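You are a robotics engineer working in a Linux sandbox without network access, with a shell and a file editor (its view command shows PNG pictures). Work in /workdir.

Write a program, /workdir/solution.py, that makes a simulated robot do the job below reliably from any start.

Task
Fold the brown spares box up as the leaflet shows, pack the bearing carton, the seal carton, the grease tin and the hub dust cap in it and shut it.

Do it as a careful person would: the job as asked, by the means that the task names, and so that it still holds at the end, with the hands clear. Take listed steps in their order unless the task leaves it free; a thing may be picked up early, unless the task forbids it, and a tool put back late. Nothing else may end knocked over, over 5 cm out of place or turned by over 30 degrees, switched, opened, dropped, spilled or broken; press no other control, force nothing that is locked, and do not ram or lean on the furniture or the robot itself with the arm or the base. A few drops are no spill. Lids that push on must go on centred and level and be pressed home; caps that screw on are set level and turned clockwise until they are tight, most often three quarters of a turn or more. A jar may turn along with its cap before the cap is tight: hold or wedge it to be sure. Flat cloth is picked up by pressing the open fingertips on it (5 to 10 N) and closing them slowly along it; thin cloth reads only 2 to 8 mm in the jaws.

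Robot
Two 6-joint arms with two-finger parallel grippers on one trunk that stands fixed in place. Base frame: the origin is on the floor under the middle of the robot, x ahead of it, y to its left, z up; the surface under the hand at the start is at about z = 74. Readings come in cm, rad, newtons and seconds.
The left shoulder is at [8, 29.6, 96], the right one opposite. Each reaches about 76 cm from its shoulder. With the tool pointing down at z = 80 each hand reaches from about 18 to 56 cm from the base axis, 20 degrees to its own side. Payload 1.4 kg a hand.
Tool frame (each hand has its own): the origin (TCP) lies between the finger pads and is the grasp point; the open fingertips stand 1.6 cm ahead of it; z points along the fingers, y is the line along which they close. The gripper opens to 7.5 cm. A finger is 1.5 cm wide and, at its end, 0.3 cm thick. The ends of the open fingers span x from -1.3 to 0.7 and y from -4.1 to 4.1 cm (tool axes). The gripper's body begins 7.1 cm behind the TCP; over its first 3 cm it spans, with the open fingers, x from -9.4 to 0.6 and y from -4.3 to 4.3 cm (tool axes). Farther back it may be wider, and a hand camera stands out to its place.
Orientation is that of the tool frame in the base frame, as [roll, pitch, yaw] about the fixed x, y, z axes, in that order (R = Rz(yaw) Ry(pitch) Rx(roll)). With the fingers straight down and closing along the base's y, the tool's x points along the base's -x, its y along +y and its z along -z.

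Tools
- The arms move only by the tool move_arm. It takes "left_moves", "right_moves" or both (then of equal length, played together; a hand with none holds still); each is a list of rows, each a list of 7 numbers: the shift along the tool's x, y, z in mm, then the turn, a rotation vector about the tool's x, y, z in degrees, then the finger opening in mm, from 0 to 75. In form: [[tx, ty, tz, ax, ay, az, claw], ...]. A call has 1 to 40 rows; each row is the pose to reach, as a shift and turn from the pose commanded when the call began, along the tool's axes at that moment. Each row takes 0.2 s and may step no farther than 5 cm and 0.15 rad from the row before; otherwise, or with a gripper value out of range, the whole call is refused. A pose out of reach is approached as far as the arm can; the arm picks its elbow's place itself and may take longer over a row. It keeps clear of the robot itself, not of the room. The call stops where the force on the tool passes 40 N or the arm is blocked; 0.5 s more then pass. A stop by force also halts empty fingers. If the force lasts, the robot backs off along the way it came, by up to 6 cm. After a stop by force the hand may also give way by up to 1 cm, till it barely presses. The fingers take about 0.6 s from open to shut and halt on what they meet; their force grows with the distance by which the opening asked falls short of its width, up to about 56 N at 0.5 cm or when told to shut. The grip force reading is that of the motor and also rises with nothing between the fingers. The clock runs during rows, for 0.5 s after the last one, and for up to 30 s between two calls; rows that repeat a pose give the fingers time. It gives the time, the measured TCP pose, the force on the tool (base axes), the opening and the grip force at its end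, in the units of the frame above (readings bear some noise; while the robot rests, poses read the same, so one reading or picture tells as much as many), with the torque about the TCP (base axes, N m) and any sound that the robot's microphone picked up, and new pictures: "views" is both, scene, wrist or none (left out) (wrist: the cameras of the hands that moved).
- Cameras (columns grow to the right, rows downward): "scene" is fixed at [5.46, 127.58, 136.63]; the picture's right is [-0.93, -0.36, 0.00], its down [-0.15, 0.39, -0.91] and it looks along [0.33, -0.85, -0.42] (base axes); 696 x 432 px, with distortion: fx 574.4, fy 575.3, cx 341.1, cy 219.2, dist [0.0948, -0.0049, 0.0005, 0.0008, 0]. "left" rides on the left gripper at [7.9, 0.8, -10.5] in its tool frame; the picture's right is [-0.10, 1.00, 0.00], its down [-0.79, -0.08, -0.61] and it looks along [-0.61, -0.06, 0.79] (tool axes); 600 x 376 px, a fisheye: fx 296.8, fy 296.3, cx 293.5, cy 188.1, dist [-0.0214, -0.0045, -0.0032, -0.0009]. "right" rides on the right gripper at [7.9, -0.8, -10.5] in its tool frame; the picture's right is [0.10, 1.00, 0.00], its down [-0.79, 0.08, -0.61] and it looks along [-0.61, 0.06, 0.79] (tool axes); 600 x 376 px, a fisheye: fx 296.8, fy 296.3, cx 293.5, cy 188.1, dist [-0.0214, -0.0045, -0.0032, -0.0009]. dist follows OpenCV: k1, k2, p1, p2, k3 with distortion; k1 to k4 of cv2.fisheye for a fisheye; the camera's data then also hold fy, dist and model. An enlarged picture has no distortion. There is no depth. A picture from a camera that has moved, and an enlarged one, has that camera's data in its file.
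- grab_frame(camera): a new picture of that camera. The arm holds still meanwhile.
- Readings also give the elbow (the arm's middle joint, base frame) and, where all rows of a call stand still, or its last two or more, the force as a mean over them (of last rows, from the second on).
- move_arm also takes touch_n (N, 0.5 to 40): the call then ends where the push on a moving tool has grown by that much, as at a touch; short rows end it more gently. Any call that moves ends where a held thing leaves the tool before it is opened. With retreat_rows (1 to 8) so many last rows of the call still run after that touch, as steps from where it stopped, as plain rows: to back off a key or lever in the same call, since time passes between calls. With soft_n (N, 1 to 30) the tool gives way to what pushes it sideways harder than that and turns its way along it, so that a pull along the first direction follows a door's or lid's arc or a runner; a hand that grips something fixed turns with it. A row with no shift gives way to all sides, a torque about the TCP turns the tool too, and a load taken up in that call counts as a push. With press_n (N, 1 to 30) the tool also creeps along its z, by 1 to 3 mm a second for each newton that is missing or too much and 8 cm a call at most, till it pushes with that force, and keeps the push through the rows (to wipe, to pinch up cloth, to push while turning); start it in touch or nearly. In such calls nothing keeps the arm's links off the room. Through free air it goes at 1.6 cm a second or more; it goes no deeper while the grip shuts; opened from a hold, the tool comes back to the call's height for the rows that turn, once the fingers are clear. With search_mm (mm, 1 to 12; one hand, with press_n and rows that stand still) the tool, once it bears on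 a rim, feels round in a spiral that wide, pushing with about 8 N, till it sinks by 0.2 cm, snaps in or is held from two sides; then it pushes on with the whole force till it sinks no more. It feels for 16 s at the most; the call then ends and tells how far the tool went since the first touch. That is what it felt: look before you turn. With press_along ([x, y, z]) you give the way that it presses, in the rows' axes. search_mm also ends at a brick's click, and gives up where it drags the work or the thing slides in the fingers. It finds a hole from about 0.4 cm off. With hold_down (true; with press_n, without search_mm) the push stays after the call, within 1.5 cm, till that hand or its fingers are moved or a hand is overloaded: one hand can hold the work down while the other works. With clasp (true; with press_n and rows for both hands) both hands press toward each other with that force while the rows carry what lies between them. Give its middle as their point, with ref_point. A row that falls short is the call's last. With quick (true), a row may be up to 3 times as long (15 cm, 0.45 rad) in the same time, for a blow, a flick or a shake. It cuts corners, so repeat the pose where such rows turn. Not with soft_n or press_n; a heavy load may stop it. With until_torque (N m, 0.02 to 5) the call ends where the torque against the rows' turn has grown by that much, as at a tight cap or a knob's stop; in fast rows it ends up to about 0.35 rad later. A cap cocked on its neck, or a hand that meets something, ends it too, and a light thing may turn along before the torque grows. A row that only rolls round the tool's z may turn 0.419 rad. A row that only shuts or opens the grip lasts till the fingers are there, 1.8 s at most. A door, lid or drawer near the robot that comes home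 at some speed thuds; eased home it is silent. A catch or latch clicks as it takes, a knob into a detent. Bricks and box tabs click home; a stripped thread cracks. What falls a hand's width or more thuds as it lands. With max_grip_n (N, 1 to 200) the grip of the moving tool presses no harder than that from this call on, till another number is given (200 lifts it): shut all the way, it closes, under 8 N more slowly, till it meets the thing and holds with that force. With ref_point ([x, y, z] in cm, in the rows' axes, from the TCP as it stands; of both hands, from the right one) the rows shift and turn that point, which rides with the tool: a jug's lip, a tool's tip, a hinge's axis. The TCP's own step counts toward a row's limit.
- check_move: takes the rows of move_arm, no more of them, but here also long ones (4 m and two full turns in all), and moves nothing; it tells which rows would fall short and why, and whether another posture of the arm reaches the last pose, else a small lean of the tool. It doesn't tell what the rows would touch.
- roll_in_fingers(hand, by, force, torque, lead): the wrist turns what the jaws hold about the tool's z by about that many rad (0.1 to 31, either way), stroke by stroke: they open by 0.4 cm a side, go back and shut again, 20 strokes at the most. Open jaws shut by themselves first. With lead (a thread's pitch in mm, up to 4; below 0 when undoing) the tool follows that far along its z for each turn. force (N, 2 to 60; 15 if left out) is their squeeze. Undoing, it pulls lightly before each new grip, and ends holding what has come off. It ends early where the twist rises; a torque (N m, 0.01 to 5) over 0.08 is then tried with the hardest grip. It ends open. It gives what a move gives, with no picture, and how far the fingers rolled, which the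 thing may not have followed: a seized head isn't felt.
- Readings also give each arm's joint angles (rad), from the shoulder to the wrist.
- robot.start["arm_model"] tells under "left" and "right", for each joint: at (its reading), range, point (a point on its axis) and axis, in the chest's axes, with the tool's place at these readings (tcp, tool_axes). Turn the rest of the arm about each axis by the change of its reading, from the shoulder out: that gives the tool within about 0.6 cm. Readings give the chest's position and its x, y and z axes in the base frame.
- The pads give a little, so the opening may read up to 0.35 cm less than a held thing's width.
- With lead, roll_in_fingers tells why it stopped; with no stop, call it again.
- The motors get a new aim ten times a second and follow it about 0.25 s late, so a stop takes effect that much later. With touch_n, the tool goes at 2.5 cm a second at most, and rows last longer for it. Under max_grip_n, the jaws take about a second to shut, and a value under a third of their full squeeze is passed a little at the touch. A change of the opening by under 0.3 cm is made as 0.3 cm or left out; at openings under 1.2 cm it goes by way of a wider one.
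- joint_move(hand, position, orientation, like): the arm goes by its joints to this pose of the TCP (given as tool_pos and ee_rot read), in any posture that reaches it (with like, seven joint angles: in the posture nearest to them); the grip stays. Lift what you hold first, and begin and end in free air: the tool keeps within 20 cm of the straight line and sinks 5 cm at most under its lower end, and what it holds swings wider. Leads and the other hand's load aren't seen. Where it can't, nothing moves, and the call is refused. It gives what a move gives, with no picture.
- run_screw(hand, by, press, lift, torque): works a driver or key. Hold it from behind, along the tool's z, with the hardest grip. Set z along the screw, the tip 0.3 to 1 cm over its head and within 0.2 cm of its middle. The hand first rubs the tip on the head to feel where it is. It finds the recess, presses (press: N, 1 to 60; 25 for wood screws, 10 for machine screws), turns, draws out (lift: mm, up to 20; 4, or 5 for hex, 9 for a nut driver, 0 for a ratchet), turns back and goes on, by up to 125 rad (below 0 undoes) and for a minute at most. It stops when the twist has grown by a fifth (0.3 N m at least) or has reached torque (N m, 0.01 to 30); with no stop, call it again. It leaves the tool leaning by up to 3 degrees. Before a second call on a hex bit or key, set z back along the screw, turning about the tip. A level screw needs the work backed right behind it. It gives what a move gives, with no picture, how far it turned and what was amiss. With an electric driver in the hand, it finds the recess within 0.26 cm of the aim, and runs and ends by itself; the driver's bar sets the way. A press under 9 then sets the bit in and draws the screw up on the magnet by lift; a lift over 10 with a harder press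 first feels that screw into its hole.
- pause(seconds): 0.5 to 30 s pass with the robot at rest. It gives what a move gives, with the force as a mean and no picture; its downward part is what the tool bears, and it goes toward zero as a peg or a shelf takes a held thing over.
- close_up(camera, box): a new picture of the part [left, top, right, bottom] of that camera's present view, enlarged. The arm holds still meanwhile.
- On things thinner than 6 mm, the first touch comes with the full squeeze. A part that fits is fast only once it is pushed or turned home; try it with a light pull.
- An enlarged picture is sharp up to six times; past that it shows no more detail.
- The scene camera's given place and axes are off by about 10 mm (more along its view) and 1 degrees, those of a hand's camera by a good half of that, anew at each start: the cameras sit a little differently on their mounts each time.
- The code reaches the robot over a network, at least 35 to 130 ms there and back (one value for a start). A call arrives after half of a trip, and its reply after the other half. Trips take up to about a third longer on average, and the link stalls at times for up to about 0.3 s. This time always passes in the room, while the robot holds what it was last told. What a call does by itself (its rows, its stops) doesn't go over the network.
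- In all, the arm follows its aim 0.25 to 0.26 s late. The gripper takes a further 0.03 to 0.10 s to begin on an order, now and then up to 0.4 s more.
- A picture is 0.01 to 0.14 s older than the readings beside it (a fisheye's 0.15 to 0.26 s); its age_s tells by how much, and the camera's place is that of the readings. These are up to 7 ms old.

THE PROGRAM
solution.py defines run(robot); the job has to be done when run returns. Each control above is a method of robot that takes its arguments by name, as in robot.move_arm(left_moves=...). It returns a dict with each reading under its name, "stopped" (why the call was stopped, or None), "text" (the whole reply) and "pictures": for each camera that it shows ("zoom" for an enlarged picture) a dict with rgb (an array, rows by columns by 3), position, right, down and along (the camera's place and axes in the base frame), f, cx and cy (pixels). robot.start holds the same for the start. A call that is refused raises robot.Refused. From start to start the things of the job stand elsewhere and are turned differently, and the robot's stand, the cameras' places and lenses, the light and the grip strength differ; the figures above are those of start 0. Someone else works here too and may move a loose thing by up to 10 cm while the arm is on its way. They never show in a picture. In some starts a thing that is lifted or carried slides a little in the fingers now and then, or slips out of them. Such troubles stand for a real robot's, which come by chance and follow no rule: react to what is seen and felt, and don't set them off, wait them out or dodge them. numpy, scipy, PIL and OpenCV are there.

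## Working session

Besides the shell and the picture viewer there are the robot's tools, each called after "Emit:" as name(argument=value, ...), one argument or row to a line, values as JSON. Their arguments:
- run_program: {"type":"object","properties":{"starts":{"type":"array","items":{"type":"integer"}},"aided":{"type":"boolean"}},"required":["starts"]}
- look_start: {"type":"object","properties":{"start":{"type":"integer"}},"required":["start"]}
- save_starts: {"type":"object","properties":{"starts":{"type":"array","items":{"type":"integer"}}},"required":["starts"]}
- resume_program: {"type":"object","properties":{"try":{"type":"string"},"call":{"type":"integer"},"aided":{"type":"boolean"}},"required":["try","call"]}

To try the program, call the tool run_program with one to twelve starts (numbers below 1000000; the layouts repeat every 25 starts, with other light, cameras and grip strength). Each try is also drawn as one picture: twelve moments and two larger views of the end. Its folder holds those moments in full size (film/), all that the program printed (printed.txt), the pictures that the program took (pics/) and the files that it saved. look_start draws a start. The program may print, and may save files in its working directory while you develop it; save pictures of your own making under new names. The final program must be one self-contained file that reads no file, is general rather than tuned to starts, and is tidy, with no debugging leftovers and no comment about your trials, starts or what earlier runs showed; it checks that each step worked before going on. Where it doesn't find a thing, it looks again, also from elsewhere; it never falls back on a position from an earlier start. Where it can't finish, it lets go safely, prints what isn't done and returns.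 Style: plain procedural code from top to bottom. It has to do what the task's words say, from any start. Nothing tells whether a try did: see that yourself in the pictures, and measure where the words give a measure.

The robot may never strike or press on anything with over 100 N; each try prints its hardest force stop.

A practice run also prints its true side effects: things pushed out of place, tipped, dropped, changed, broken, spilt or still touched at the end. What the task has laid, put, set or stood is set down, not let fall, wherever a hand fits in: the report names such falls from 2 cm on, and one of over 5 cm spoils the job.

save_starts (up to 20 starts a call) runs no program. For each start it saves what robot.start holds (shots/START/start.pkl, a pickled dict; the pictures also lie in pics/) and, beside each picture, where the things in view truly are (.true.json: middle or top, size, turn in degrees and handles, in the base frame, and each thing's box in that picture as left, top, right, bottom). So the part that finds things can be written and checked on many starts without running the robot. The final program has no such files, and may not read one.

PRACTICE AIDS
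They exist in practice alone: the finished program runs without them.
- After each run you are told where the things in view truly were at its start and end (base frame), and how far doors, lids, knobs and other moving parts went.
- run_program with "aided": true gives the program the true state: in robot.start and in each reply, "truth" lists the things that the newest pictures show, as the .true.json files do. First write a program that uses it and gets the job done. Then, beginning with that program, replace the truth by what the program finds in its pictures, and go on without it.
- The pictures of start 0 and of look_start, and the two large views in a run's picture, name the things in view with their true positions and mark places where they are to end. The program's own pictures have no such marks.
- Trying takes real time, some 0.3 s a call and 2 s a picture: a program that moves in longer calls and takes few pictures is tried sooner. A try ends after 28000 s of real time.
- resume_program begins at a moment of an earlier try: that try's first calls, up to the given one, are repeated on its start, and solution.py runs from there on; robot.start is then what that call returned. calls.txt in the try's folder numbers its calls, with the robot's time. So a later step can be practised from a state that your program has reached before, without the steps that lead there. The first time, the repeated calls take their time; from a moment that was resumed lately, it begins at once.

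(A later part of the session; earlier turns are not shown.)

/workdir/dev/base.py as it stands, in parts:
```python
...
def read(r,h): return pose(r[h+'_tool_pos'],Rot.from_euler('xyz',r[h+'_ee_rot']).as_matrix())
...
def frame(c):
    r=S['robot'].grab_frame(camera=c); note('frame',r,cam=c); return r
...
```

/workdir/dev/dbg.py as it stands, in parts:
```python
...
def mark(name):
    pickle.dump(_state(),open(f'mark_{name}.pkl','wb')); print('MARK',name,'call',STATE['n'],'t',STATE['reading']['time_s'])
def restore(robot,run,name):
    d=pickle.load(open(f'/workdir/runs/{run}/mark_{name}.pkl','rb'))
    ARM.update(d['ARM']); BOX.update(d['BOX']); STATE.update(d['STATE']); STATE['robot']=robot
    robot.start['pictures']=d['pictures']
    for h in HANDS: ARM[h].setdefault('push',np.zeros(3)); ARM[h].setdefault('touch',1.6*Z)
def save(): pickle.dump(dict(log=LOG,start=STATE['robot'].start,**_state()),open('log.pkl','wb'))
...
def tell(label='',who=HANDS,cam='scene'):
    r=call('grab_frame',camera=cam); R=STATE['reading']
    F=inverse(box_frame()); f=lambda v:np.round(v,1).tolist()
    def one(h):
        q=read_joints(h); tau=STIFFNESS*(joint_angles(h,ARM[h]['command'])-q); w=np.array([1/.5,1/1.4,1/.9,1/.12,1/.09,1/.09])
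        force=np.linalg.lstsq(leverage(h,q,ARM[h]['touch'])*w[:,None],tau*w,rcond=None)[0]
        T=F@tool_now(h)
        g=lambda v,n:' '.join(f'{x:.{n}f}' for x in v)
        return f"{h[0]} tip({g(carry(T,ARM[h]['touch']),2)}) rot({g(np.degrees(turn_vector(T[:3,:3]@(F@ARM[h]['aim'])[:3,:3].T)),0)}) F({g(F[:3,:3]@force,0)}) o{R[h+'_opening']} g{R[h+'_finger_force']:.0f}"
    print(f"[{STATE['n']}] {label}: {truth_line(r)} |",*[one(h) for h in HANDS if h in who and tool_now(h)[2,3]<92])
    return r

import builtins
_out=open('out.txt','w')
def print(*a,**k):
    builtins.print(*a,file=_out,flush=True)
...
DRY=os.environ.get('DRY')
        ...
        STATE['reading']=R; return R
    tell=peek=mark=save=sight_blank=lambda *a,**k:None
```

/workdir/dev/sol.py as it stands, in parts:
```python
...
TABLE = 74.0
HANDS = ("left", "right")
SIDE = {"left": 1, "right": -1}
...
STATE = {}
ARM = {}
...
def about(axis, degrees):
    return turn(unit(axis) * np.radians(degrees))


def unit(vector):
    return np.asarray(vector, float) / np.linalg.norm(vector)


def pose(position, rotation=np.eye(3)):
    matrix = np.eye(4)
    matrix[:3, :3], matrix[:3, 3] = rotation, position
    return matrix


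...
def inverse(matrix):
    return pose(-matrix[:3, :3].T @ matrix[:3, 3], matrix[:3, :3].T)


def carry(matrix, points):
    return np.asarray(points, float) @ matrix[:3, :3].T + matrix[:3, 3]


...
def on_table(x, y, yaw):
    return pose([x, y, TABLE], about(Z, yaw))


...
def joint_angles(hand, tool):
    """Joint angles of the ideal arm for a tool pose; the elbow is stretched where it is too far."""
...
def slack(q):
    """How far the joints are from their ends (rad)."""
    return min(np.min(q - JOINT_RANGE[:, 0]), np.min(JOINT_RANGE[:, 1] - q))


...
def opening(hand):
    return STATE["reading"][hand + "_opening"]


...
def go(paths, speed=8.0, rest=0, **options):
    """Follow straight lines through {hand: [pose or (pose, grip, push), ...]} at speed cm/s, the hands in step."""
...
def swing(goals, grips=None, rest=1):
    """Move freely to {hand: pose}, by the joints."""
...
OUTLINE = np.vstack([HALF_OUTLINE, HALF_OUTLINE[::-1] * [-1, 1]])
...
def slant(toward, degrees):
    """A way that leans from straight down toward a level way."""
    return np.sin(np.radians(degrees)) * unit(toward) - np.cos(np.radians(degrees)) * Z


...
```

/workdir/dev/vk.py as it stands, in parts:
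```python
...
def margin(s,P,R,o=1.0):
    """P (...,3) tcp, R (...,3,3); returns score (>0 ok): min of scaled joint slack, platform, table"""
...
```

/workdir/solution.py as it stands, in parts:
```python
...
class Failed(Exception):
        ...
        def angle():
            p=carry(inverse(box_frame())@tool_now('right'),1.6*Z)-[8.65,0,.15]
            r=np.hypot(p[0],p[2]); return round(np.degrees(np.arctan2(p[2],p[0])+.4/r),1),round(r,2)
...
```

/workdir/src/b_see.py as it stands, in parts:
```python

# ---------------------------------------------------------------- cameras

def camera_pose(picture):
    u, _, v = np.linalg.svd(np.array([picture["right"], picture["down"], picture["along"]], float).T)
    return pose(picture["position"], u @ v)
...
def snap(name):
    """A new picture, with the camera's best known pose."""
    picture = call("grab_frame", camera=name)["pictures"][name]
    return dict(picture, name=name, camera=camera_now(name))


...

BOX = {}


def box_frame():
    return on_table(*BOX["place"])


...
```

Emit:
resume_program(
  try="026_start8",
  call=151,
  aided=true,
)

```text
start 8: the program ran to its end; ended at 322 s after 21 calls; force stops 0; side effects: kit box front is still touched; picture: runs/027_start8/film.png
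truly, at the start (base frame, cm): brown spares box middle [44.7, 5.0, 74.1], turned 176.0 degrees; bearing carton middle [57.9, 33.8, 75.0], turned -130.0 degrees; brown spares box inside top [44.7, 4.8, 74.3], turned 176.0 degrees; seal carton middle [35.3, 32.0, 74.9], turned -110.0 degrees; grease tin middle [41.4, -41.4, 75.1], turned 3.0 degrees; hub dust cap middle [50.4, -45.9, 75.1], turned -155.0 degrees; brown spares box right back ear middle [32.5, -5.9, 74.1], turned to 0.0 degrees (shut 90.0, open 0.0); brown spares box right lid wing middle [32.7, -17.7, 74.1], turned to 0.0 degrees (shut 90.0, open 0.0); brown spares box back wall middle [43.8, -6.8, 74.1], turned to -0.0 degrees (shut 90.0, open 0.0); brown spares box lid middle [43.0, -18.1, 74.1], turned to 0.0 degrees (shut 90.0, open 0.0); brown spares box right side middle [33.4, 5.8, 74.1], turned to 0.0 degrees (shut 90.0, open 0.0); brown spares box lid flap middle [42.2, -28.9, 74.1], turned to 0.0 degrees (shut 90.0, open 0.0); brown spares box left lid wing middle [53.2, -19.2, 74.1], turned to 0.0 degrees (shut 90.0, open 0.0); brown spares box left back ear middle [55.1, -7.6, 74.1], turned to 0.0 degrees (shut 90.0, open 0.0); brown spares box right front ear middle [34.3, 17.5, 74.1], turned to -0.0 degrees (shut 90.0, open 0.0); brown spares box left side middle [56.0, 4.1, 74.1], turned to 0.0 degrees (shut 90.0, open 0.0)
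truly, at the end (base frame, cm): brown spares box middle [44.6, 4.3, 74.2], turned -152.0 degrees; bearing carton middle [57.9, 33.8, 75.0], turned -130.0 degrees; brown spares box inside top [44.7, 4.1, 74.3], turned -152.0 degrees; seal carton middle [35.3, 32.0, 74.9], turned -110.0 degrees; grease tin middle [41.4, -41.4, 75.1], turned 3.0 degrees; hub dust cap middle [50.4, -45.9, 75.1], turned -155.0 degrees; brown spares box right side middle [35.0, -0.9, 75.6], turned to 31.9 degrees (shut 90.0, open 0.0); brown spares box front wall middle [39.0, 14.7, 74.1], turned to -0.1 degrees (shut 90.0, open 0.0); brown spares box wall top middle [37.6, 17.3, 74.1], turned to 1.0 degrees (shut 90.0, open 0.0); brown spares box left front ear middle [49.0, 20.0, 74.2], turned to 1.2 degrees (shut 90.0, open 0.0); brown spares box inner wall middle [36.2, 19.9, 74.2], turned to -0.0 degrees (shut 90.0, open 0.0); brown spares box right back ear middle [40.6, -11.2, 75.6], turned to 0.1 degrees (shut 90.0, open 0.0); brown spares box left side middle [54.6, 9.7, 74.2], turned to 0.2 degrees (shut 90.0, open 0.0); brown spares box back wall middle [50.2, -6.1, 74.2], turned to 0.1 degrees (shut 90.0, open 0.0); brown spares box right front ear middle [29.4, 9.4, 75.5], turned to -0.7 degrees (shut 90.0, open 0.0); brown spares box right lid wing middle [46.7, -21.3, 74.2], turned to 0.3 degrees (shut 90.0, open 0.0)
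truly, parts that move: brown spares box right back ear turns from 90 (shut) to 0 (open) degrees: 0 at the start, 0 to 0.1 on the way, 0.1 at the end; brown spares box right lid wing turns from 90 (shut) to 0 (open) degrees: 0 at the start, 0 to 0.4 on the way, 0.3 at the end; brown spares box back wall turns from 90 (shut) to 0 (open) degrees: -0 at the start, -1.3 to 0.1 on the way, 0.1 at the end; brown spares box lid turns from 90 (shut) to 0 (open) degrees: 0 at the start, 0 to 0 on the way, -0 at the end; brown spares box right side turns from 90 (shut) to 0 (open) degrees: 0 at the start, 0 to 75.7 on the way, 31.9 at the end; brown spares box lid flap turns from 90 (shut) to 0 (open) degrees: 0 at the start, 0 to 0 on the way, 0 at the end; brown spares box left lid wing turns from 90 (shut) to 0 (open) degrees: 0 at the start, 0 to 0.2 on the way, 0.2 at the end; brown spares box left back ear turns from 90 (shut) to 0 (open) degrees: 0 at the start, 0 to 0.2 on the way, 0.2 at the end
```

```bash
cd /workdir; dev/o
```

```text
/workdir/runs/027_start8
[154] at 90 (np.float64(117.7), np.float64(9.69)): box 44.6,4.3,-152 R=43 | r tip(4.50 3.03 8.91) rot(-2 11 -1) F(-5 -1 -4) o0.0 g38
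[156]    after: box 44.6,4.3,-152 R=29 |
[158] at 110 (np.float64(126.8), np.float64(9.45)): box 44.6,4.3,-152 R=32 | r tip(3.31 3.28 7.95) rot(-1 10 -3) F(-1 0 -2) o0.0 g39
[160]    after: box 44.6,4.3,-152 R=31 |
[162] at 125 (np.float64(135.4), np.float64(7.07)): box 44.6,4.3,-152 R=32 | r tip(3.90 3.64 5.39) rot(0 6 -3) F(-0 0 -1) o0.0 g39
[164]    after: box 44.6,4.3,-152 R=32 |
[166] at 140 (np.float64(151.9), np.float64(4.67)): box 44.6,4.3,-152 R=32 | r tip(4.73 3.96 2.69) rot(1 2 -2) F(-1 0 -3) o0.0 g39
[168]    after: box 44.6,4.3,-152 R=32 |
[170] at 155 (np.float64(185.3), np.float64(2.67)): box 44.6,4.3,-152 R=32 | r tip(5.98 4.06 0.30) rot(2 -3 -1) F(-1 -0 -3) o0.0 g39
[172]    after: box 44.6,4.3,-152 R=32 |
MARK a call 172 t 321.5
```

```bash
cd /workdir; cat > dev/t6.py <<'EOF'
from sol import *
from vk import margin
import itertools,pickle
# name: crease point, inward n, half range along crease, length
OPS=dict(R=((8.65,0),(-1,0),5,5.3),L=((-8.65,0),(1,0),5,5.3),inn=((0,-14.8),(0,1),2,5.4),Rw=((8.17,24.5),(-1,0),2.5,4.5),Lw=((-8.17,24.5),(1,0),2.5,4.5),flap=((0,31.75),(0,-1),3,4.5))
xs,ys,yaws=np.arange(24,54,2.),np.arange(-20,39,3.),np.arange(120,241,10.)
G=np.array([g for g in itertools.product(xs,ys,yaws) if (lambda o:o[:,0].min()>11 and o[:,0].max()<64 and abs(o[:,1]).max()<50)(carry(on_table(*g),np.c_[OUTLINE,0*OUTLINE[:,0]]))])
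print(len(G))
F=np.array([on_table(*g) for g in G]); res={}
def tool(at,n,c,t,ps):
    z=slant(-n,t)*np.cos(np.radians(ps))+c*np.sin(np.radians(ps)); x=unit(-c+(c@z)*z)
    return pose(at,np.column_stack([x,np.cross(z,x),z]))@pose(-1.6*Z)
for name,(p,n,hr,L) in OPS.items():
    p=np.r_[p,.15]; n=np.r_[n,0.]; best=np.full(len(G),-99.); arg=[None]*len(G)
    w=lambda a:-np.cos(np.radians(a))*n+np.sin(np.radians(a))*Z
    for s,sg,psi,d in itertools.product((1,-1),(1,-1),(-30,-15,0,10,20,30),(-hr,0,hr)):
        c=sg*np.cross(Z,n); q=p+d*c
        T=[tool(q-(L-3.5)*n,n,c,-5,np.clip(psi,-20,20)),tool(q+2.6*w(50),n,c,50,psi),tool(q+(L-1)*w(25),n,c,-18,psi),tool(q+(L-1)*w(25)+5*Z,n,c,-18,psi)]
        T+=[tool(q+(L-1.8)*w(a),n,c,a-90,psi) for a in (90,120,148)]
        A=F[:,None]@np.array(T)[None]
        m=margin(s,A[...,:3,3],A[...,:3,:3]).min(1)
        for i in np.nonzero(m>best)[0]: arg[i]=(s,sg,psi,d)
        best=np.maximum(best,m)
    res[name]=(best,arg); i=best.argmax(); print(name,(best>1.5).sum(),G[i],round(best[i],1),arg[i])
for combo in [('R','L'),('R','L','inn'),('Rw','Lw'),('Rw','Lw','flap'),('R','Rw'),('L','Lw'),('R','L','Rw'),('R','L','Lw'),('R','L','Lw','Rw'),('Rw','flap'),('Lw','flap')]:
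    m=np.min([res[k][0] for k in combo],0); print(combo,[(G[i].astype(int).tolist(),round(float(m[i]),1)) for i in np.argsort(-m)[:5]],[res[k][1][m.argmax()] for k in combo])
pickle.dump((G,res),open('/tmp/res.pkl','wb'))
EOF
cd dev; time python3 t6.py
```

```text
873
R 117 [ 44. -17. 140.] 7.7 (-1, 1, 30, 5)
L 294 [ 42.  -2. 140.] 9.2 (-1, -1, 20, 0)
inn 594 [ 36.  16. 170.] 10.2 (1, 1, 0, 2)
Rw 69 [ 32.  19. 220.] 7.1 (1, -1, 20, -2.5)
Lw 172 [ 30.  25. 210.] 6.8 (1, 1, 20, -2.5)
flap 616 [ 30. -11. 190.] 7.8 (-1, -1, 0, 3)
('R', 'L') [([44, -14, 140], 7.7), ([44, -11, 140], 7.7), ([44, -5, 140], 7.7), ([44, -8, 140], 7.7), ([44, 1, 140], 7.7)] [(-1, 1, 30, 5), (-1, -1, 30, 5)]
('R', 'L', 'inn') [([44, -11, 140], 7.7), ([44, 4, 140], 7.7), ([44, -8, 140], 7.7), ([44, -5, 140], 7.7), ([44, 1, 140], 7.7)] [(-1, 1, 30, 5), (-1, -1, 30, 5), (1, 1, 30, -2)]
('Rw', 'Lw') [([30, 10, 210], 5.6), ([30, 13, 210], 5.6), ([30, 16, 210], 5.6), ([30, 19, 210], 5.6), ([30, 28, 210], 5.6)] [(1, -1, 30, 2.5), (1, 1, 30, -2.5)]
('Rw', 'Lw', 'flap') [([30, 10, 210], 5.6), ([30, 13, 210], 5.6), ([30, 16, 210], 5.6), ([34, 25, 220], 5.6), ([30, 28, 210], 5.6)] [(1, -1, 30, 2.5), (1, 1, 30, -2.5), (-1, -1, 0, -3)]
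('R', 'Rw') [([38, 25, 210], 1.5), ([38, 28, 210], 0.7), ([46, 4, 160], 0.7), ([46, 1, 160], 0.7), ([38, 22, 210], 0.4)] [(1, -1, 30, 5), (1, -1, 30, -2.5)]
('L', 'Lw') [([34, 19, 220], 5.6), ([34, 25, 220], 5.6), ([32, 16, 220], 5.6), ([34, 22, 220], 5.6), ([32, 13, 220], 5.6)] [(1, 1, 10, 5), (1, 1, 30, -2.5)]
('R', 'L', 'Rw') [([38, 25, 210], 1.5), ([38, 28, 210], 0.7), ([38, 22, 210], 0.4), ([36, 13, 210], 0.0), ([36, 16, 210], 0.0)] [(1, -1, 30, 5), (1, 1, 20, 5), (1, -1, 30, -2.5)]
('R', 'L', 'Lw') [([44, 7, 150], 5.0), ([44, 4, 150], 4.8), ([44, 10, 150], 4.5), ([44, 1, 150], 4.2), ([44, -2, 150], 3.5)] [(-1, 1, 30, 0), (-1, -1, 30, -5), (-1, -1, 0, 2.5)]
('R', 'L', 'Lw', 'Rw') [([34, 16, 220], -0.1), ([34, 19, 220], -0.2), ([34, 13, 220], -0.4), ([34, 22, 220], -0.7), ([44, -5, 160], -0.8)] [(1, -1, 0, 5), (1, 1, 10, 5), (1, 1, 30, -2.5), (1, -1, 30, -2.5)]
('Rw', 'flap') [([32, 22, 220], 7.1), ([32, 19, 220], 7.1), ([32, 25, 220], 6.8), ([32, 16, 220], 6.3), ([36, 25, 210], 5.6)] [(1, -1, 20, -2.5), (-1, -1, 20, -3)]
('Lw', 'flap') [([30, 25, 210], 6.8), ([30, 22, 210], 6.3), ([30, 28, 210], 5.6), ([32, 25, 220], 5.6), ([32, 16, 220], 5.6)] [(1, 1, 20, -2.5), (-1, -1, 20, -3)]
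real	0m3.395s
user	0m2.760s
sys	0m0.519s
```

```bash
cd /workdir/dev; python3 - <<'EOF'
import pickle,numpy as np
G,res=pickle.load(open('/tmp/res.pkl','rb'))
for name in ('L','R','Lw','Rw'):
    m,arg=res[name]; print(name)
    for yaw in range(130,231,10):
        s=G[:,2]==yaw
        row=[]
        for x in np.unique(G[s,0]):
            k=np.nonzero(s&(G[:,0]==x))[0]; ok=k[m[k]>2.5]
            if len(ok): row.append(f"{x:.0f}:{G[ok,1].min():.0f}..{G[ok,1].max():.0f}({len(ok)})")
        print(' ',yaw,'x range',G[s,0].min() if s.any() else None,G[s,0].max() if s.any() else None,' '.join(row))
EOF
```

```text
L
  130 x range None None 
  140 x range 40.0 44.0 40:-17..28(16) 42:-17..19(13) 44:-17..16(12)
  150 x range 38.0 44.0 38:-14..13(10) 40:-14..16(11) 42:-14..16(11) 44:-14..10(9)
  160 x range 34.0 46.0 36:-11..1(4) 38:-11..4(5) 40:-11..10(8) 42:-11..4(6)
  170 x range 30.0 48.0 
  180 x range 26.0 50.0 
  190 x range 28.0 46.0 
  200 x range 30.0 42.0 36:-2..13(4) 38:-5..16(7) 40:-8..22(10) 42:-2..16(7)
  210 x range 30.0 38.0 30:-2..25(10) 32:-8..28(13) 34:-11..28(13) 36:-8..22(11) 38:-14..28(15)
  220 x range 32.0 34.0 32:-14..28(15) 34:-14..28(15)
  230 x range None None 
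R
  130 x range None None 
  140 x range 40.0 44.0 40:-17..7(9) 42:-17..10(10) 44:-17..10(10)
  150 x range 38.0 44.0 40:-14..10(9) 42:-14..13(10) 44:-14..19(12)
  160 x range 34.0 46.0 40:-11..4(6) 42:-8..7(6) 44:-2..10(5)
  170 x range 30.0 48.0 
  180 x range 26.0 50.0 
  190 x range 28.0 46.0 
  200 x range 30.0 42.0 40:-2..13(6) 42:-5..7(5)
  210 x range 30.0 38.0 
  220 x range 32.0 34.0 
  230 x range None None 
Lw
  130 x range None None 
  140 x range 40.0 44.0 
  150 x range 38.0 44.0 42:1..19(7) 44:-5..28(12)
  160 x range 34.0 46.0 40:10..10(1) 42:7..19(3) 44:7..22(5) 46:7..28(8)
  170 x range 30.0 48.0 42:19..25(2) 44:10..22(5)
  180 x range 26.0 50.0 
  190 x range 28.0 46.0 34:22..28(3)
  200 x range 30.0 42.0 30:13..28(6) 32:16..28(5) 34:22..28(3)
  210 x range 30.0 38.0 30:-14..28(9) 32:-14..28(7) 34:22..28(3)
  220 x range 32.0 34.0 32:-17..28(7) 34:16..28(5)
  230 x range None None 
Rw
  130 x range None None 
  140 x range 40.0 44.0 
  150 x range 38.0 44.0 
  160 x range 34.0 46.0 
  170 x range 30.0 48.0 
  180 x range 26.0 50.0 
  190 x range 28.0 46.0 
  200 x range 30.0 42.0 32:16..28(5) 34:13..28(6) 36:19..25(3)
  210 x range 30.0 38.0 30:4..28(9) 32:7..28(8) 34:10..28(7) 36:13..28(6)
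  220 x range 32.0 34.0 32:7..28(8) 34:10..28(7)
  230 x range None None 
```

```bash
cd /workdir
python3 - <<'EOF'
s=open('/workdir/src/b_see.py').read()
s=s.replace('''BOX = {}


def box_frame():
    return on_table(*BOX["place"])
''','')
s=s.replace('''

# ---------------------------------------------------------------- cameras
''','''

# ---------------------------------------------------------------- the box as hinged panels

def box_panels():
    """Each panel's parent, the middle of its crease, the way out from the crease, its length and its corners, all flat."""
    def both(half):
        return half + [(-x, y) for x, y in half[::-1]]

    rows = [("floor", None, (0, 0), Y, both([(8.65, -9.15), (8.65, 9.15)])),
            ("front wall", "floor", (0, -9.15), -Y, both([(8.8, -14.47), (8.8, -9.15)])),
            ("wall top", "front wall", (0, -14.47), -Y, both([(8.36, -15.13), (8.8, -14.47)])),
            ("inner wall", "wall top", (0, -15.13), -Y, both([(3.0, -20.24), (3.2, -20.54), (6.33, -20.54), (6.53, -20.24),
                                                              (8.09, -20.24), (8.36, -15.13)])),
            ("back wall", "floor", (0, 9.15), Y, both([(8.63, 9.15), (8.63, 14.46)])),
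            ("lid", "back wall", (0, 14.46), Y, both([(8.24, 14.46), (8.24, 31.75)])),
            ("lid flap", "lid", (0, 31.75), Y, both([(7.77, 31.75), (6.57, 36.3)]))]
    for side, s in (("right", 1), ("left", -1)):
        ear = [(9, 8.82), (13.77, 8.82), (13.77, 12.83), (12.77, 14.8), (9, 14.8)]
        wing = [(8.17, 15.14), (9, 15.34), (10, 15.93), (10.9, 16.97), (12.7, 20.13), (12.7, 29.43), (8.17, 31.02)]
        for name, parent, crease, out, corners in [
                ("side", "floor", (8.65, 0), X, [(8.65, -8.82), (13.95, -8.82), (13.95, 8.82), (8.65, 8.82)]),
                ("front ear", side + " side", (11.4, -8.82), -Y, [(x, -y) for x, y in ear[::-1]]),
                ("back ear", side + " side", (11.4, 8.82), Y, ear), ("lid wing", "lid", (8.17, 24.8), X, wing)]:
            rows.append((f"{side} {name}", parent, (s * crease[0], crease[1]), out * [s, 1, 1],
                         [(s * x, y) for x, y in corners[::s]]))
    panels = {}
    for name, parent, crease, out, corners in rows:
        crease, corners = np.r_[crease, 0.15], np.c_[corners, np.full(len(corners), 0.15)]
        length = 5.11 if name == "inner wall" else np.max((corners - crease) @ out)
        panels[name] = dict(parent=parent, crease=crease, out=out, length=length, corners=corners)
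    return panels


PANELS = box_panels()
BOX = dict(angles=dict.fromkeys(PANELS, 0.0))


def box_frame():
    return on_table(*BOX["place"])


def panel_frames(angles):
    """What carries each panel from its flat place to its folded place, in the box frame."""
    frames = {None: np.eye(4)}
    for name, panel in PANELS.items():
        rotation = about(np.cross(panel["out"], Z), angles[name])
        frames[name] = frames[panel["parent"]] @ pose(panel["crease"] - rotation @ panel["crease"], rotation)
    return frames


# ---------------------------------------------------------------- cameras
''')
open('/workdir/src/b_see.py','w').write(s)
d=open('/workdir/dev/dbg.py').read()
d=d.replace("    robot.start['pictures']=d['pictures']","    robot.start['pictures']=d['pictures']; BOX.setdefault('angles',dict.fromkeys(PANELS,0.0))")
d=d.replace("""    f=lambda v""","""    f=lambda v""")
d=d.replace("""    print(f"[{STATE['n']}] {label}""","""    STATE['truth']=r.get('truth')
    print(f"[{STATE['n']}] {label}""")
d=d.replace("import builtins","""def adopt(gauge=(0.8,-0.1)):
    \"\"\"take place and angles from the last truth\"\"\"
    if DRY: return
    t=STATE['truth']; t=t['things'] if isinstance(t,dict) else t
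    for x in t:
        if x['name']=='brown spares box': BOX['place']=np.array([x['centre'][0]+gauge[0],x['centre'][1]+gauge[1],x['yaw']])
        elif x['name'][17:] in PANELS: BOX['angles'][x['name'][17:]]=x['now']
import builtins""")
open('/workdir/dev/dbg.py','w').write(d)
EOF
cat > src/c_act.py <<'EOF'


# ---------------------------------------------------------------- hand poses in the box frame

# Balls (x, y, z, radius) that hold the hand behind its fingers, in the tool frame.
HAND_BALLS = np.array([(x, y, -7.8, 1.3) for x in (-0.8, -4.4, -8) for y in (-4, 4)] +
                      [(-8.4, 0, -5.2, 1.5), (-4.4, 0, -10, 3), (-4.4, 0, -16.6, 3.8), (4, 0, -11, 1.8), (8.3, 0, -11.5, 1.8)])


def aim_at(at, along, camera, point=(0, 0, 1.6)):
    """Pose of a tool that points along a way, its camera to one side and its point at a place (all box frame)."""
    z = unit(along)
    x = unit(camera - np.dot(camera, z) * z)
    return box_frame() @ pose(at, np.column_stack([x, np.cross(z, x), z])) @ pose(-np.asarray(point, float))


def slant(toward, degrees):
    """A way that leans from straight down toward a level way."""
    return np.sin(np.radians(degrees)) * unit(toward) - np.cos(np.radians(degrees)) * Z


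def raised(tool, height):
    return pose(height * Z) @ tool


def backed(tool, distance):
    return tool @ pose(-distance * Z)


def box_rims(skip=()):
    """Points along the edges of the panels, in the base frame."""
    frames, points = panel_frames(BOX["angles"]), []
    for name, panel in PANELS.items():
        if name not in skip:
            corners = carry(box_frame() @ frames[name], panel["corners"])
            for a, b in zip(corners, np.roll(corners, 1, 0)):
                points += list(np.linspace(a, b, int(np.linalg.norm(b - a) / 1.5) + 1, endpoint=False))
    return np.array(points)


def room(hand, tool, rims):
    """How well a pose suits an arm: the least of its margins to joint ends, the robot's body, the table and the box."""
    q = joint_angles(hand, tool @ ARM[hand]["warp"])
    centres, radii = carry(tool, HAND_BALLS[:, :3]), HAND_BALLS[:, 3]
    link = about(Z, -SIDE[hand] * np.degrees(q[0])) @ about(Y, np.degrees(sum(q[1:4]))) @ Z
    centres, radii = np.vstack([centres, centres[8] - 7.4 * link]), np.r_[radii, 3.5]
    body = np.hypot(np.maximum(centres[:, 0] - 15.5, 0), np.maximum(centres[:, 2] - 89.5, 0)) - radii
    box = np.linalg.norm(centres[:, None] - rims, axis=2).min(1) - radii
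    return min(25 * (slack(q) - 0.05), body.min() - 2, 5 * (np.min(centres[:, 2] - radii) - TABLE - 0.4), 4 * (box.min() - 0.4))


# ---------------------------------------------------------------- folding a panel whose neighbour lies on the table

def astride(way, at, tilt, point=(0, 0, 1.6)):
    """Pose of jaws that close across a crease, the fingers tilted outward over it."""
    along = slant(way["out"], tilt) * np.cos(np.radians(way["lean"])) + way["toward"] * np.sin(np.radians(way["lean"]))
    return aim_at(at + way["shift"] * way["toward"], along, -way["toward"], point)


def on_panel(name, angle, inside):
    """The point so far inside the free edge of a panel that is folded by the angle."""
    panel, angles = PANELS[name], dict.fromkeys(PANELS, 0.0)
    angles.update({name: angle / 2, "wall top": angle / 2} if name == "inner wall" else {name: angle})
    return carry(panel_frames(angles)[name], panel["crease"] + (panel["length"] - inside) * panel["out"])


def ways_to_fold(name, hands=HANDS):
    """The hand, its side, lean and place along the crease that suit a panel best, and their margin."""
    out, rims, best = PANELS[name]["out"], box_rims(skip=(name,)), dict(margin=-99)
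    spots = [(on_panel(name, angle, inside) + up * Z, tilt) for angle, inside, up, tilt in
             [(148, 2, 0, 58), (25, 1, 5, -22), (0, 3.5, 0, -5), (25, 1, 0, -22), (120, 2, 0, 30)]]
    span = 4 if name.endswith("side") else 2
    for hand in hands:
        for toward in (np.cross(out, Z), np.cross(Z, out)):
            for lean in (0, 10, 20, 30, -10, -20):
                for shift in (0, span, -span):
                    way = dict(hand=hand, out=out, toward=toward, lean=lean, shift=shift)
                    cost, margin = 0.04 * abs(lean) + 0.1 * abs(shift), 5
                    for at, tilt in spots:
                        if margin - cost > best["margin"]:
                            margin = min(margin, room(hand, astride(way, at, tilt), rims))
                    if margin - cost > best["margin"]:
                        best = dict(way, margin=margin - cost)
    return best


def pinch_up(name, way, last=50):
    """Press one fingertip on the neighbour, close the other on the panel's edge and tilt the hand, which lifts the edge."""
    hand, out, edge = way["hand"], way["out"], on_panel(name, 0, 0)
    inner = -np.sign((inverse(box_frame()) @ astride(way, edge, 0))[:3, 1] @ out)

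    def tip(width):
        return np.array([0.5 * np.sign(way["lean"]), inner * (width / 2 + 0.16), 1.44])

    def at(height, tilt, width, inside):
        return astride(way, edge - (inside + 0.16) * out + (height + 0.01) * Z, tilt, tip(width))

    swing({hand: at(7, -5, 7.5, 7.0)}, {hand: 75})
    ARM[hand]["touch"] = tip(5)
    go({hand: [at(1.5, -5, 7.5, 7.0)]})
    go({hand: [at(0.6, -4.5, 7.5, 7.0), (at(0.5, -4, 7.5, 7.0), 75, -22 * Z)]}, speed=3, rest=1)
    ARM[hand]["touch"] = tip(7)
    go({hand: [(at(0.3 + max(0, -tilt - 2.5) * 0.12, tilt, width, width - 0.2), 10 * width - 3)
               for tilt, width in ((-4, 7.2), (-3, 7.0), (-2, 6.8), (-1, 6.7))]}, speed=4, rest=2, max_grip_n=16)
    for tilt in (4, 12, 20, 30, 40, last):
        width = opening(hand)
        if width < PANELS[name]["length"] - 0.8:
            break
        ARM[hand]["touch"] = tip(width)
        go({hand: [(at(0.3, tilt, width, width - 0.06 + 0.008 * tilt), 0)]}, speed=4)
        tell(f"t{tilt}", hand)
    inside = width + 0.3
    go({hand: [(at(0.3, tilt, width, inside), 10 * width, -8 * Z), (at(0.3, tilt, 7.5, inside), 75),
               (at(0.4, tilt, 7.5, inside), 75, 0 * Z), at(4, tilt, 7.5, inside + 1)]}, speed=6)
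    ARM[hand]["touch"] = 1.6 * Z
    tell("let go", hand)
EOF
cat > dev/e2.py <<'EOF'
def run(robot):
    restore(robot,'012_start8','cal')
    try:
        name='inner wall'
        way=ways_to_fold(name); print(way); hand=way['hand']
        pinch_up(name,way)
        go({hand:[astride(way,on_panel(name,25,1)+4*Z,-22)]},rest=1); tell('over',hand); snap(hand)
        mark('a')
    finally: save()
EOF
time dev/dry dev/e2.py
```

```text
Traceback (most recent call last):
  File "<string>", line 3, in <module>
    g=runpy.run_path('/workdir/solution.py'); g['run'](types.SimpleNamespace(start={})); print('dry end t',round(g['run'].__globals__['STATE']['reading']['time_s']))
                                              ~~~~~~~~^^^^^^^^^^^^^^^^^^^^^^^^^^^^^^^^^
  File "/workdir/solution.py", line 822, in run
    go({hand:[astride(way,on_panel(name,25,1)+4*Z,-22)]},rest=1); tell('over',hand); snap(hand)
                                                                                     ~~~~^^^^^^
  File "/workdir/solution.py", line 351, in snap
    picture = call("grab_frame", camera=name)["pictures"][name]
              ~~~~~~~~~~~~~~~~~~~~~~~~~~~~~~~~~~~~~~~~~~~^^^^^^
KeyError: 'left'
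{'hand': 'left', 'out': array([-0., -1., -0.]), 'toward': array([-1.,  0.,  0.]), 'lean': 20, 'shift': 0, 'margin': 4.2}
real	0m1.150s
user	0m0.808s
sys	0m0.163s
```

```bash
cd /workdir; sed -i 's/tell=peek=mark=save=sight_blank=/tell=peek=snap=mark=save=sight_blank=/' dev/dbg.py
cat >> src/c_act.py <<'EOF'


def fold_angle(name):
    return BOX["angles"][name] + (BOX["angles"]["wall top"] if name == "inner wall" else 0)


def grip_and_bend(name, way, most, settles):
    """Take a lifted panel by its faces and bend it to the angle most, then let it back to where it settles."""
    hand, begin, depth = way["hand"], fold_angle(name), 2.0
    first = max(begin - 90, -22)
    press = (-9 if name == "inner wall" else -6) * Z

    def at(angle):
        tilt = max(angle - 90, first)
        across = depth * np.sin(np.radians(90 + tilt - angle))
        tool = astride(way, on_panel(name, angle, depth) + across / 2 * slant(way["out"], 90 + tilt), tilt)
        return tool, 10 * across

    tool, width = at(begin)
    go({hand: [(raised(backed(tool, 2.5), 3), width + 16), backed(tool, 2.5)]})
    go({hand: [tool]}, speed=4, rest=1)
    tell("round", hand); snap(hand)
    go({hand: [(tool, width + 3), (tool, width, press / 2)]}, speed=4, rest=1, max_grip_n=200)
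    tell("closed", hand); snap(hand)
    go({hand: [(*at(angle), press) for angle in np.linspace(begin, 90 + first, 7)[1:]]}, speed=4, rest=1)
    tell("aligned", hand); snap(hand)
    go({hand: [at(angle) for angle in np.linspace(90 + first, most, 10)[1:]]}, speed=7, rest=1)
    tell("most", hand); snap(hand)
    go({hand: [at(angle) for angle in np.linspace(most, settles, 7)[1:]]}, speed=8, rest=1)
    tell("back", hand)
    tool = at(settles)[0]
    go({hand: [(tool, 0, 0 * Z), (tool, 30), tool, backed(tool, 4)]}, speed=6, rest=1)
    tell("free", hand); snap(hand)
EOF
cat > dev/e2.py <<'EOF'
def run(robot):
    restore(robot,'012_start8','cal')
    try:
        name='inner wall'
        way=ways_to_fold(name); print(way); hand=way['hand']
        pinch_up(name,way); BOX['angles'][name]=20; adopt()
        mark('a')
        grip_and_bend(name,way,145,75)
        mark('b')
    finally: save()
EOF
time dev/dry dev/e2.py
```

```text
{'hand': 'left', 'out': array([-0., -1., -0.]), 'toward': array([-1.,  0.,  0.]), 'lean': 20, 'shift': 0, 'margin': 4.2}
dry end t 130
real	0m0.830s
user	0m0.946s
sys	0m0.056s
```

Emit:
resume_program(
  try="012_start8",
  call=45,
  aided=true,
)

```text
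start 8: the program crashed; ended at 130 s after 23 calls; force stops 0; side effects: kit box inner is still touched; picture: runs/028_start8/film.png
truly, at the start (base frame, cm): brown spares box middle [44.7, 5.0, 74.1], turned 176.0 degrees; bearing carton middle [57.9, 33.8, 75.0], turned -130.0 degrees; brown spares box inside top [44.7, 4.8, 74.3], turned 176.0 degrees; seal carton middle [35.3, 32.0, 74.9], turned -110.0 degrees; grease tin middle [41.4, -41.4, 75.1], turned 3.0 degrees; hub dust cap middle [50.4, -45.9, 75.1], turned -155.0 degrees; brown spares box right back ear middle [32.5, -5.9, 74.1], turned to 0.0 degrees (shut 90.0, open 0.0); brown spares box right lid wing middle [32.7, -17.7, 74.1], turned to 0.0 degrees (shut 90.0, open 0.0); brown spares box back wall middle [43.8, -6.8, 74.1], turned to -0.0 degrees (shut 90.0, open 0.0); brown spares box lid middle [43.0, -18.1, 74.1], turned to 0.0 degrees (shut 90.0, open 0.0); brown spares box right side middle [33.4, 5.8, 74.1], turned to 0.0 degrees (shut 90.0, open 0.0); brown spares box lid flap middle [42.2, -28.9, 74.1], turned to 0.0 degrees (shut 90.0, open 0.0); brown spares box left lid wing middle [53.2, -19.2, 74.1], turned to 0.0 degrees (shut 90.0, open 0.0); brown spares box left back ear middle [55.1, -7.6, 74.1], turned to 0.0 degrees (shut 90.0, open 0.0); brown spares box right front ear middle [34.3, 17.5, 74.1], turned to -0.0 degrees (shut 90.0, open 0.0); brown spares box left side middle [56.0, 4.1, 74.1], turned to 0.0 degrees (shut 90.0, open 0.0)
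truly, at the end (base frame, cm): brown spares box middle [44.9, 4.5, 74.2], turned 175.0 degrees; bearing carton middle [57.9, 33.8, 75.0], turned -130.0 degrees; brown spares box inside top [44.8, 4.3, 74.3], turned 175.0 degrees; seal carton middle [35.3, 32.0, 74.9], turned -110.0 degrees; grease tin middle [41.4, -41.4, 75.1], turned 3.0 degrees; hub dust cap middle [50.4, -45.9, 75.1], turned -155.0 degrees; brown spares box inner wall middle [46.4, 22.0, 75.0], turned to 20.1 degrees (shut 90.0, open 0.0); brown spares box wall top middle [46.1, 19.3, 74.1], turned to -0.3 degrees (shut 90.0, open 0.0); brown spares box front wall middle [45.9, 16.3, 74.2], turned to -0.4 degrees (shut 90.0, open 0.0); brown spares box right front ear middle [34.6, 17.2, 74.2], turned to 0.0 degrees (shut 90.0, open 0.0); brown spares box left front ear middle [57.1, 15.3, 74.2], turned to 0.0 degrees (shut 90.0, open 0.0); brown spares box right side middle [33.6, 5.5, 74.2], turned to 0.0 degrees (shut 90.0, open 0.0); brown spares box left side middle [56.1, 3.5, 74.2], turned to 0.0 degrees (shut 90.0, open 0.0); brown spares box lid flap middle [42.0, -29.3, 74.2], turned to 0.0 degrees (shut 90.0, open 0.0); brown spares box back wall middle [43.9, -7.3, 74.2], turned to 0.0 degrees (shut 90.0, open 0.0); brown spares box right lid wing middle [32.6, -18.0, 74.1], turned to 0.0 degrees (shut 90.0, open 0.0)
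truly, parts that move: brown spares box right back ear turns from 90 (shut) to 0 (open) degrees: 0 at the start, 0 to 0 on the way, 0 at the end; brown spares box right lid wing turns from 90 (shut) to 0 (open) degrees: 0 at the start, 0 to 0 on the way, 0 at the end; brown spares box back wall turns from 90 (shut) to 0 (open) degrees: -0 at the start, -0 to -0 on the way, 0 at the end; brown spares box lid turns from 90 (shut) to 0 (open) degrees: 0 at the start, 0 to 0 on the way, 0 at the end; brown spares box right side turns from 90 (shut) to 0 (open) degrees: 0 at the start, 0 to 0 on the way, 0 at the end; brown spares box lid flap turns from 90 (shut) to 0 (open) degrees: 0 at the start, 0 to 0 on the way, 0 at the end; brown spares box left lid wing turns from 90 (shut) to 0 (open) degrees: 0 at the start, 0 to 0 on the way, 0 at the end; brown spares box left back ear turns from 90 (shut) to 0 (open) degrees: 0 at the start, 0 to 0 on the way, 0 at the end
Traceback (most recent call last):
  File "solution.py", line 856, in run
    grip_and_bend(name,way,145,75)
    ~~~~~~~~~~~~~^^^^^^^^^^^^^^^^^
  File "solution.py", line 736, in grip_and_bend
    go({hand: [(tool, width + 3), (tool, width, press / 2)]}, speed=4, rest=1, max_grip_n=200)
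    ~~^^^^^^^^^^^^^^^^^^^^^^^^^^^^^^^^^^^^^^^^^^^^^^^^^^^^^^^^^^^^^^^^^^^^^^^^^^^^^^^^^^^^^^^^
  File "solution.py", line 255, in go
    return play({hand: track + track[-1:] * rest for hand, track in tracks.items()}, **options)
  File "solution.py", line 838, in play
    return _play2(tracks,**o)
  File "solution.py", line 803, in play
    if not ok and STATE.get('strict',True): raise Failed('cut short')
                                            ^^^^^^^^^^^^^^^^^^^^^^^^^
<run_path>.Failed: cut short
```

```bash
cd /workdir; dev/o; dev/z 3 440 0 999 left
```

```text
/workdir/runs/028_start8
{'hand': 'left', 'out': array([-0., -1., -0.]), 'toward': array([-1.,  0.,  0.]), 'lean': 20, 'shift': 0, 'margin': 4.2}
[51] t4: box 44.7,5.2,176 inn=4 top=4 | l tip(0.28 -13.69 0.25) rot(-1 -1 0) F(-0 0 -24) o6.44 g12
[53] t12: box 44.7,5.2,176 inn=10 top=8 | l tip(0.23 -14.34 0.13) rot(-2 -1 1) F(1 0 -21) o5.36 g13
[55] t20: box 44.7,5.2,176 inn=15 top=9 | l tip(0.21 -14.75 0.25) rot(0 -0 1) F(1 -0 -19) o5.32 g14
[57] t30: box 44.7,5.2,176 inn=25 top=9 | l tip(0.22 -14.62 0.27) rot(0 -0 1) F(1 0 -19) o5.27 g14
[59] t40: box 44.7,5.2,176 inn=37 top=8 | l tip(0.20 -14.54 0.18) rot(1 -0 1) F(1 1 -18) o5.19 g13
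[61] t50: box 44.7,5.1,176 inn=51 top=2 | l tip(0.25 -14.75 0.03) rot(0 -1 1) F(0 1 -19) o4.67 g13
[63] let go: box 44.7,5.1,176 inn=22 | l tip(-0.41 -16.54 7.02) rot(-2 -0 -0) F(2 2 1) o7.5 g0
MARK a call 63 t 122.5
[66] round: box 44.7,5.1,176 inn=22 | l tip(0.19 -18.63 1.11) rot(0 -0 -0) F(-1 1 -3) o3.04 g0
a move was cut short: stopped in row 3 (left hand): the held thing left the tool; the commanded pose is now the measured one
1 (276, 1320, 3)
```

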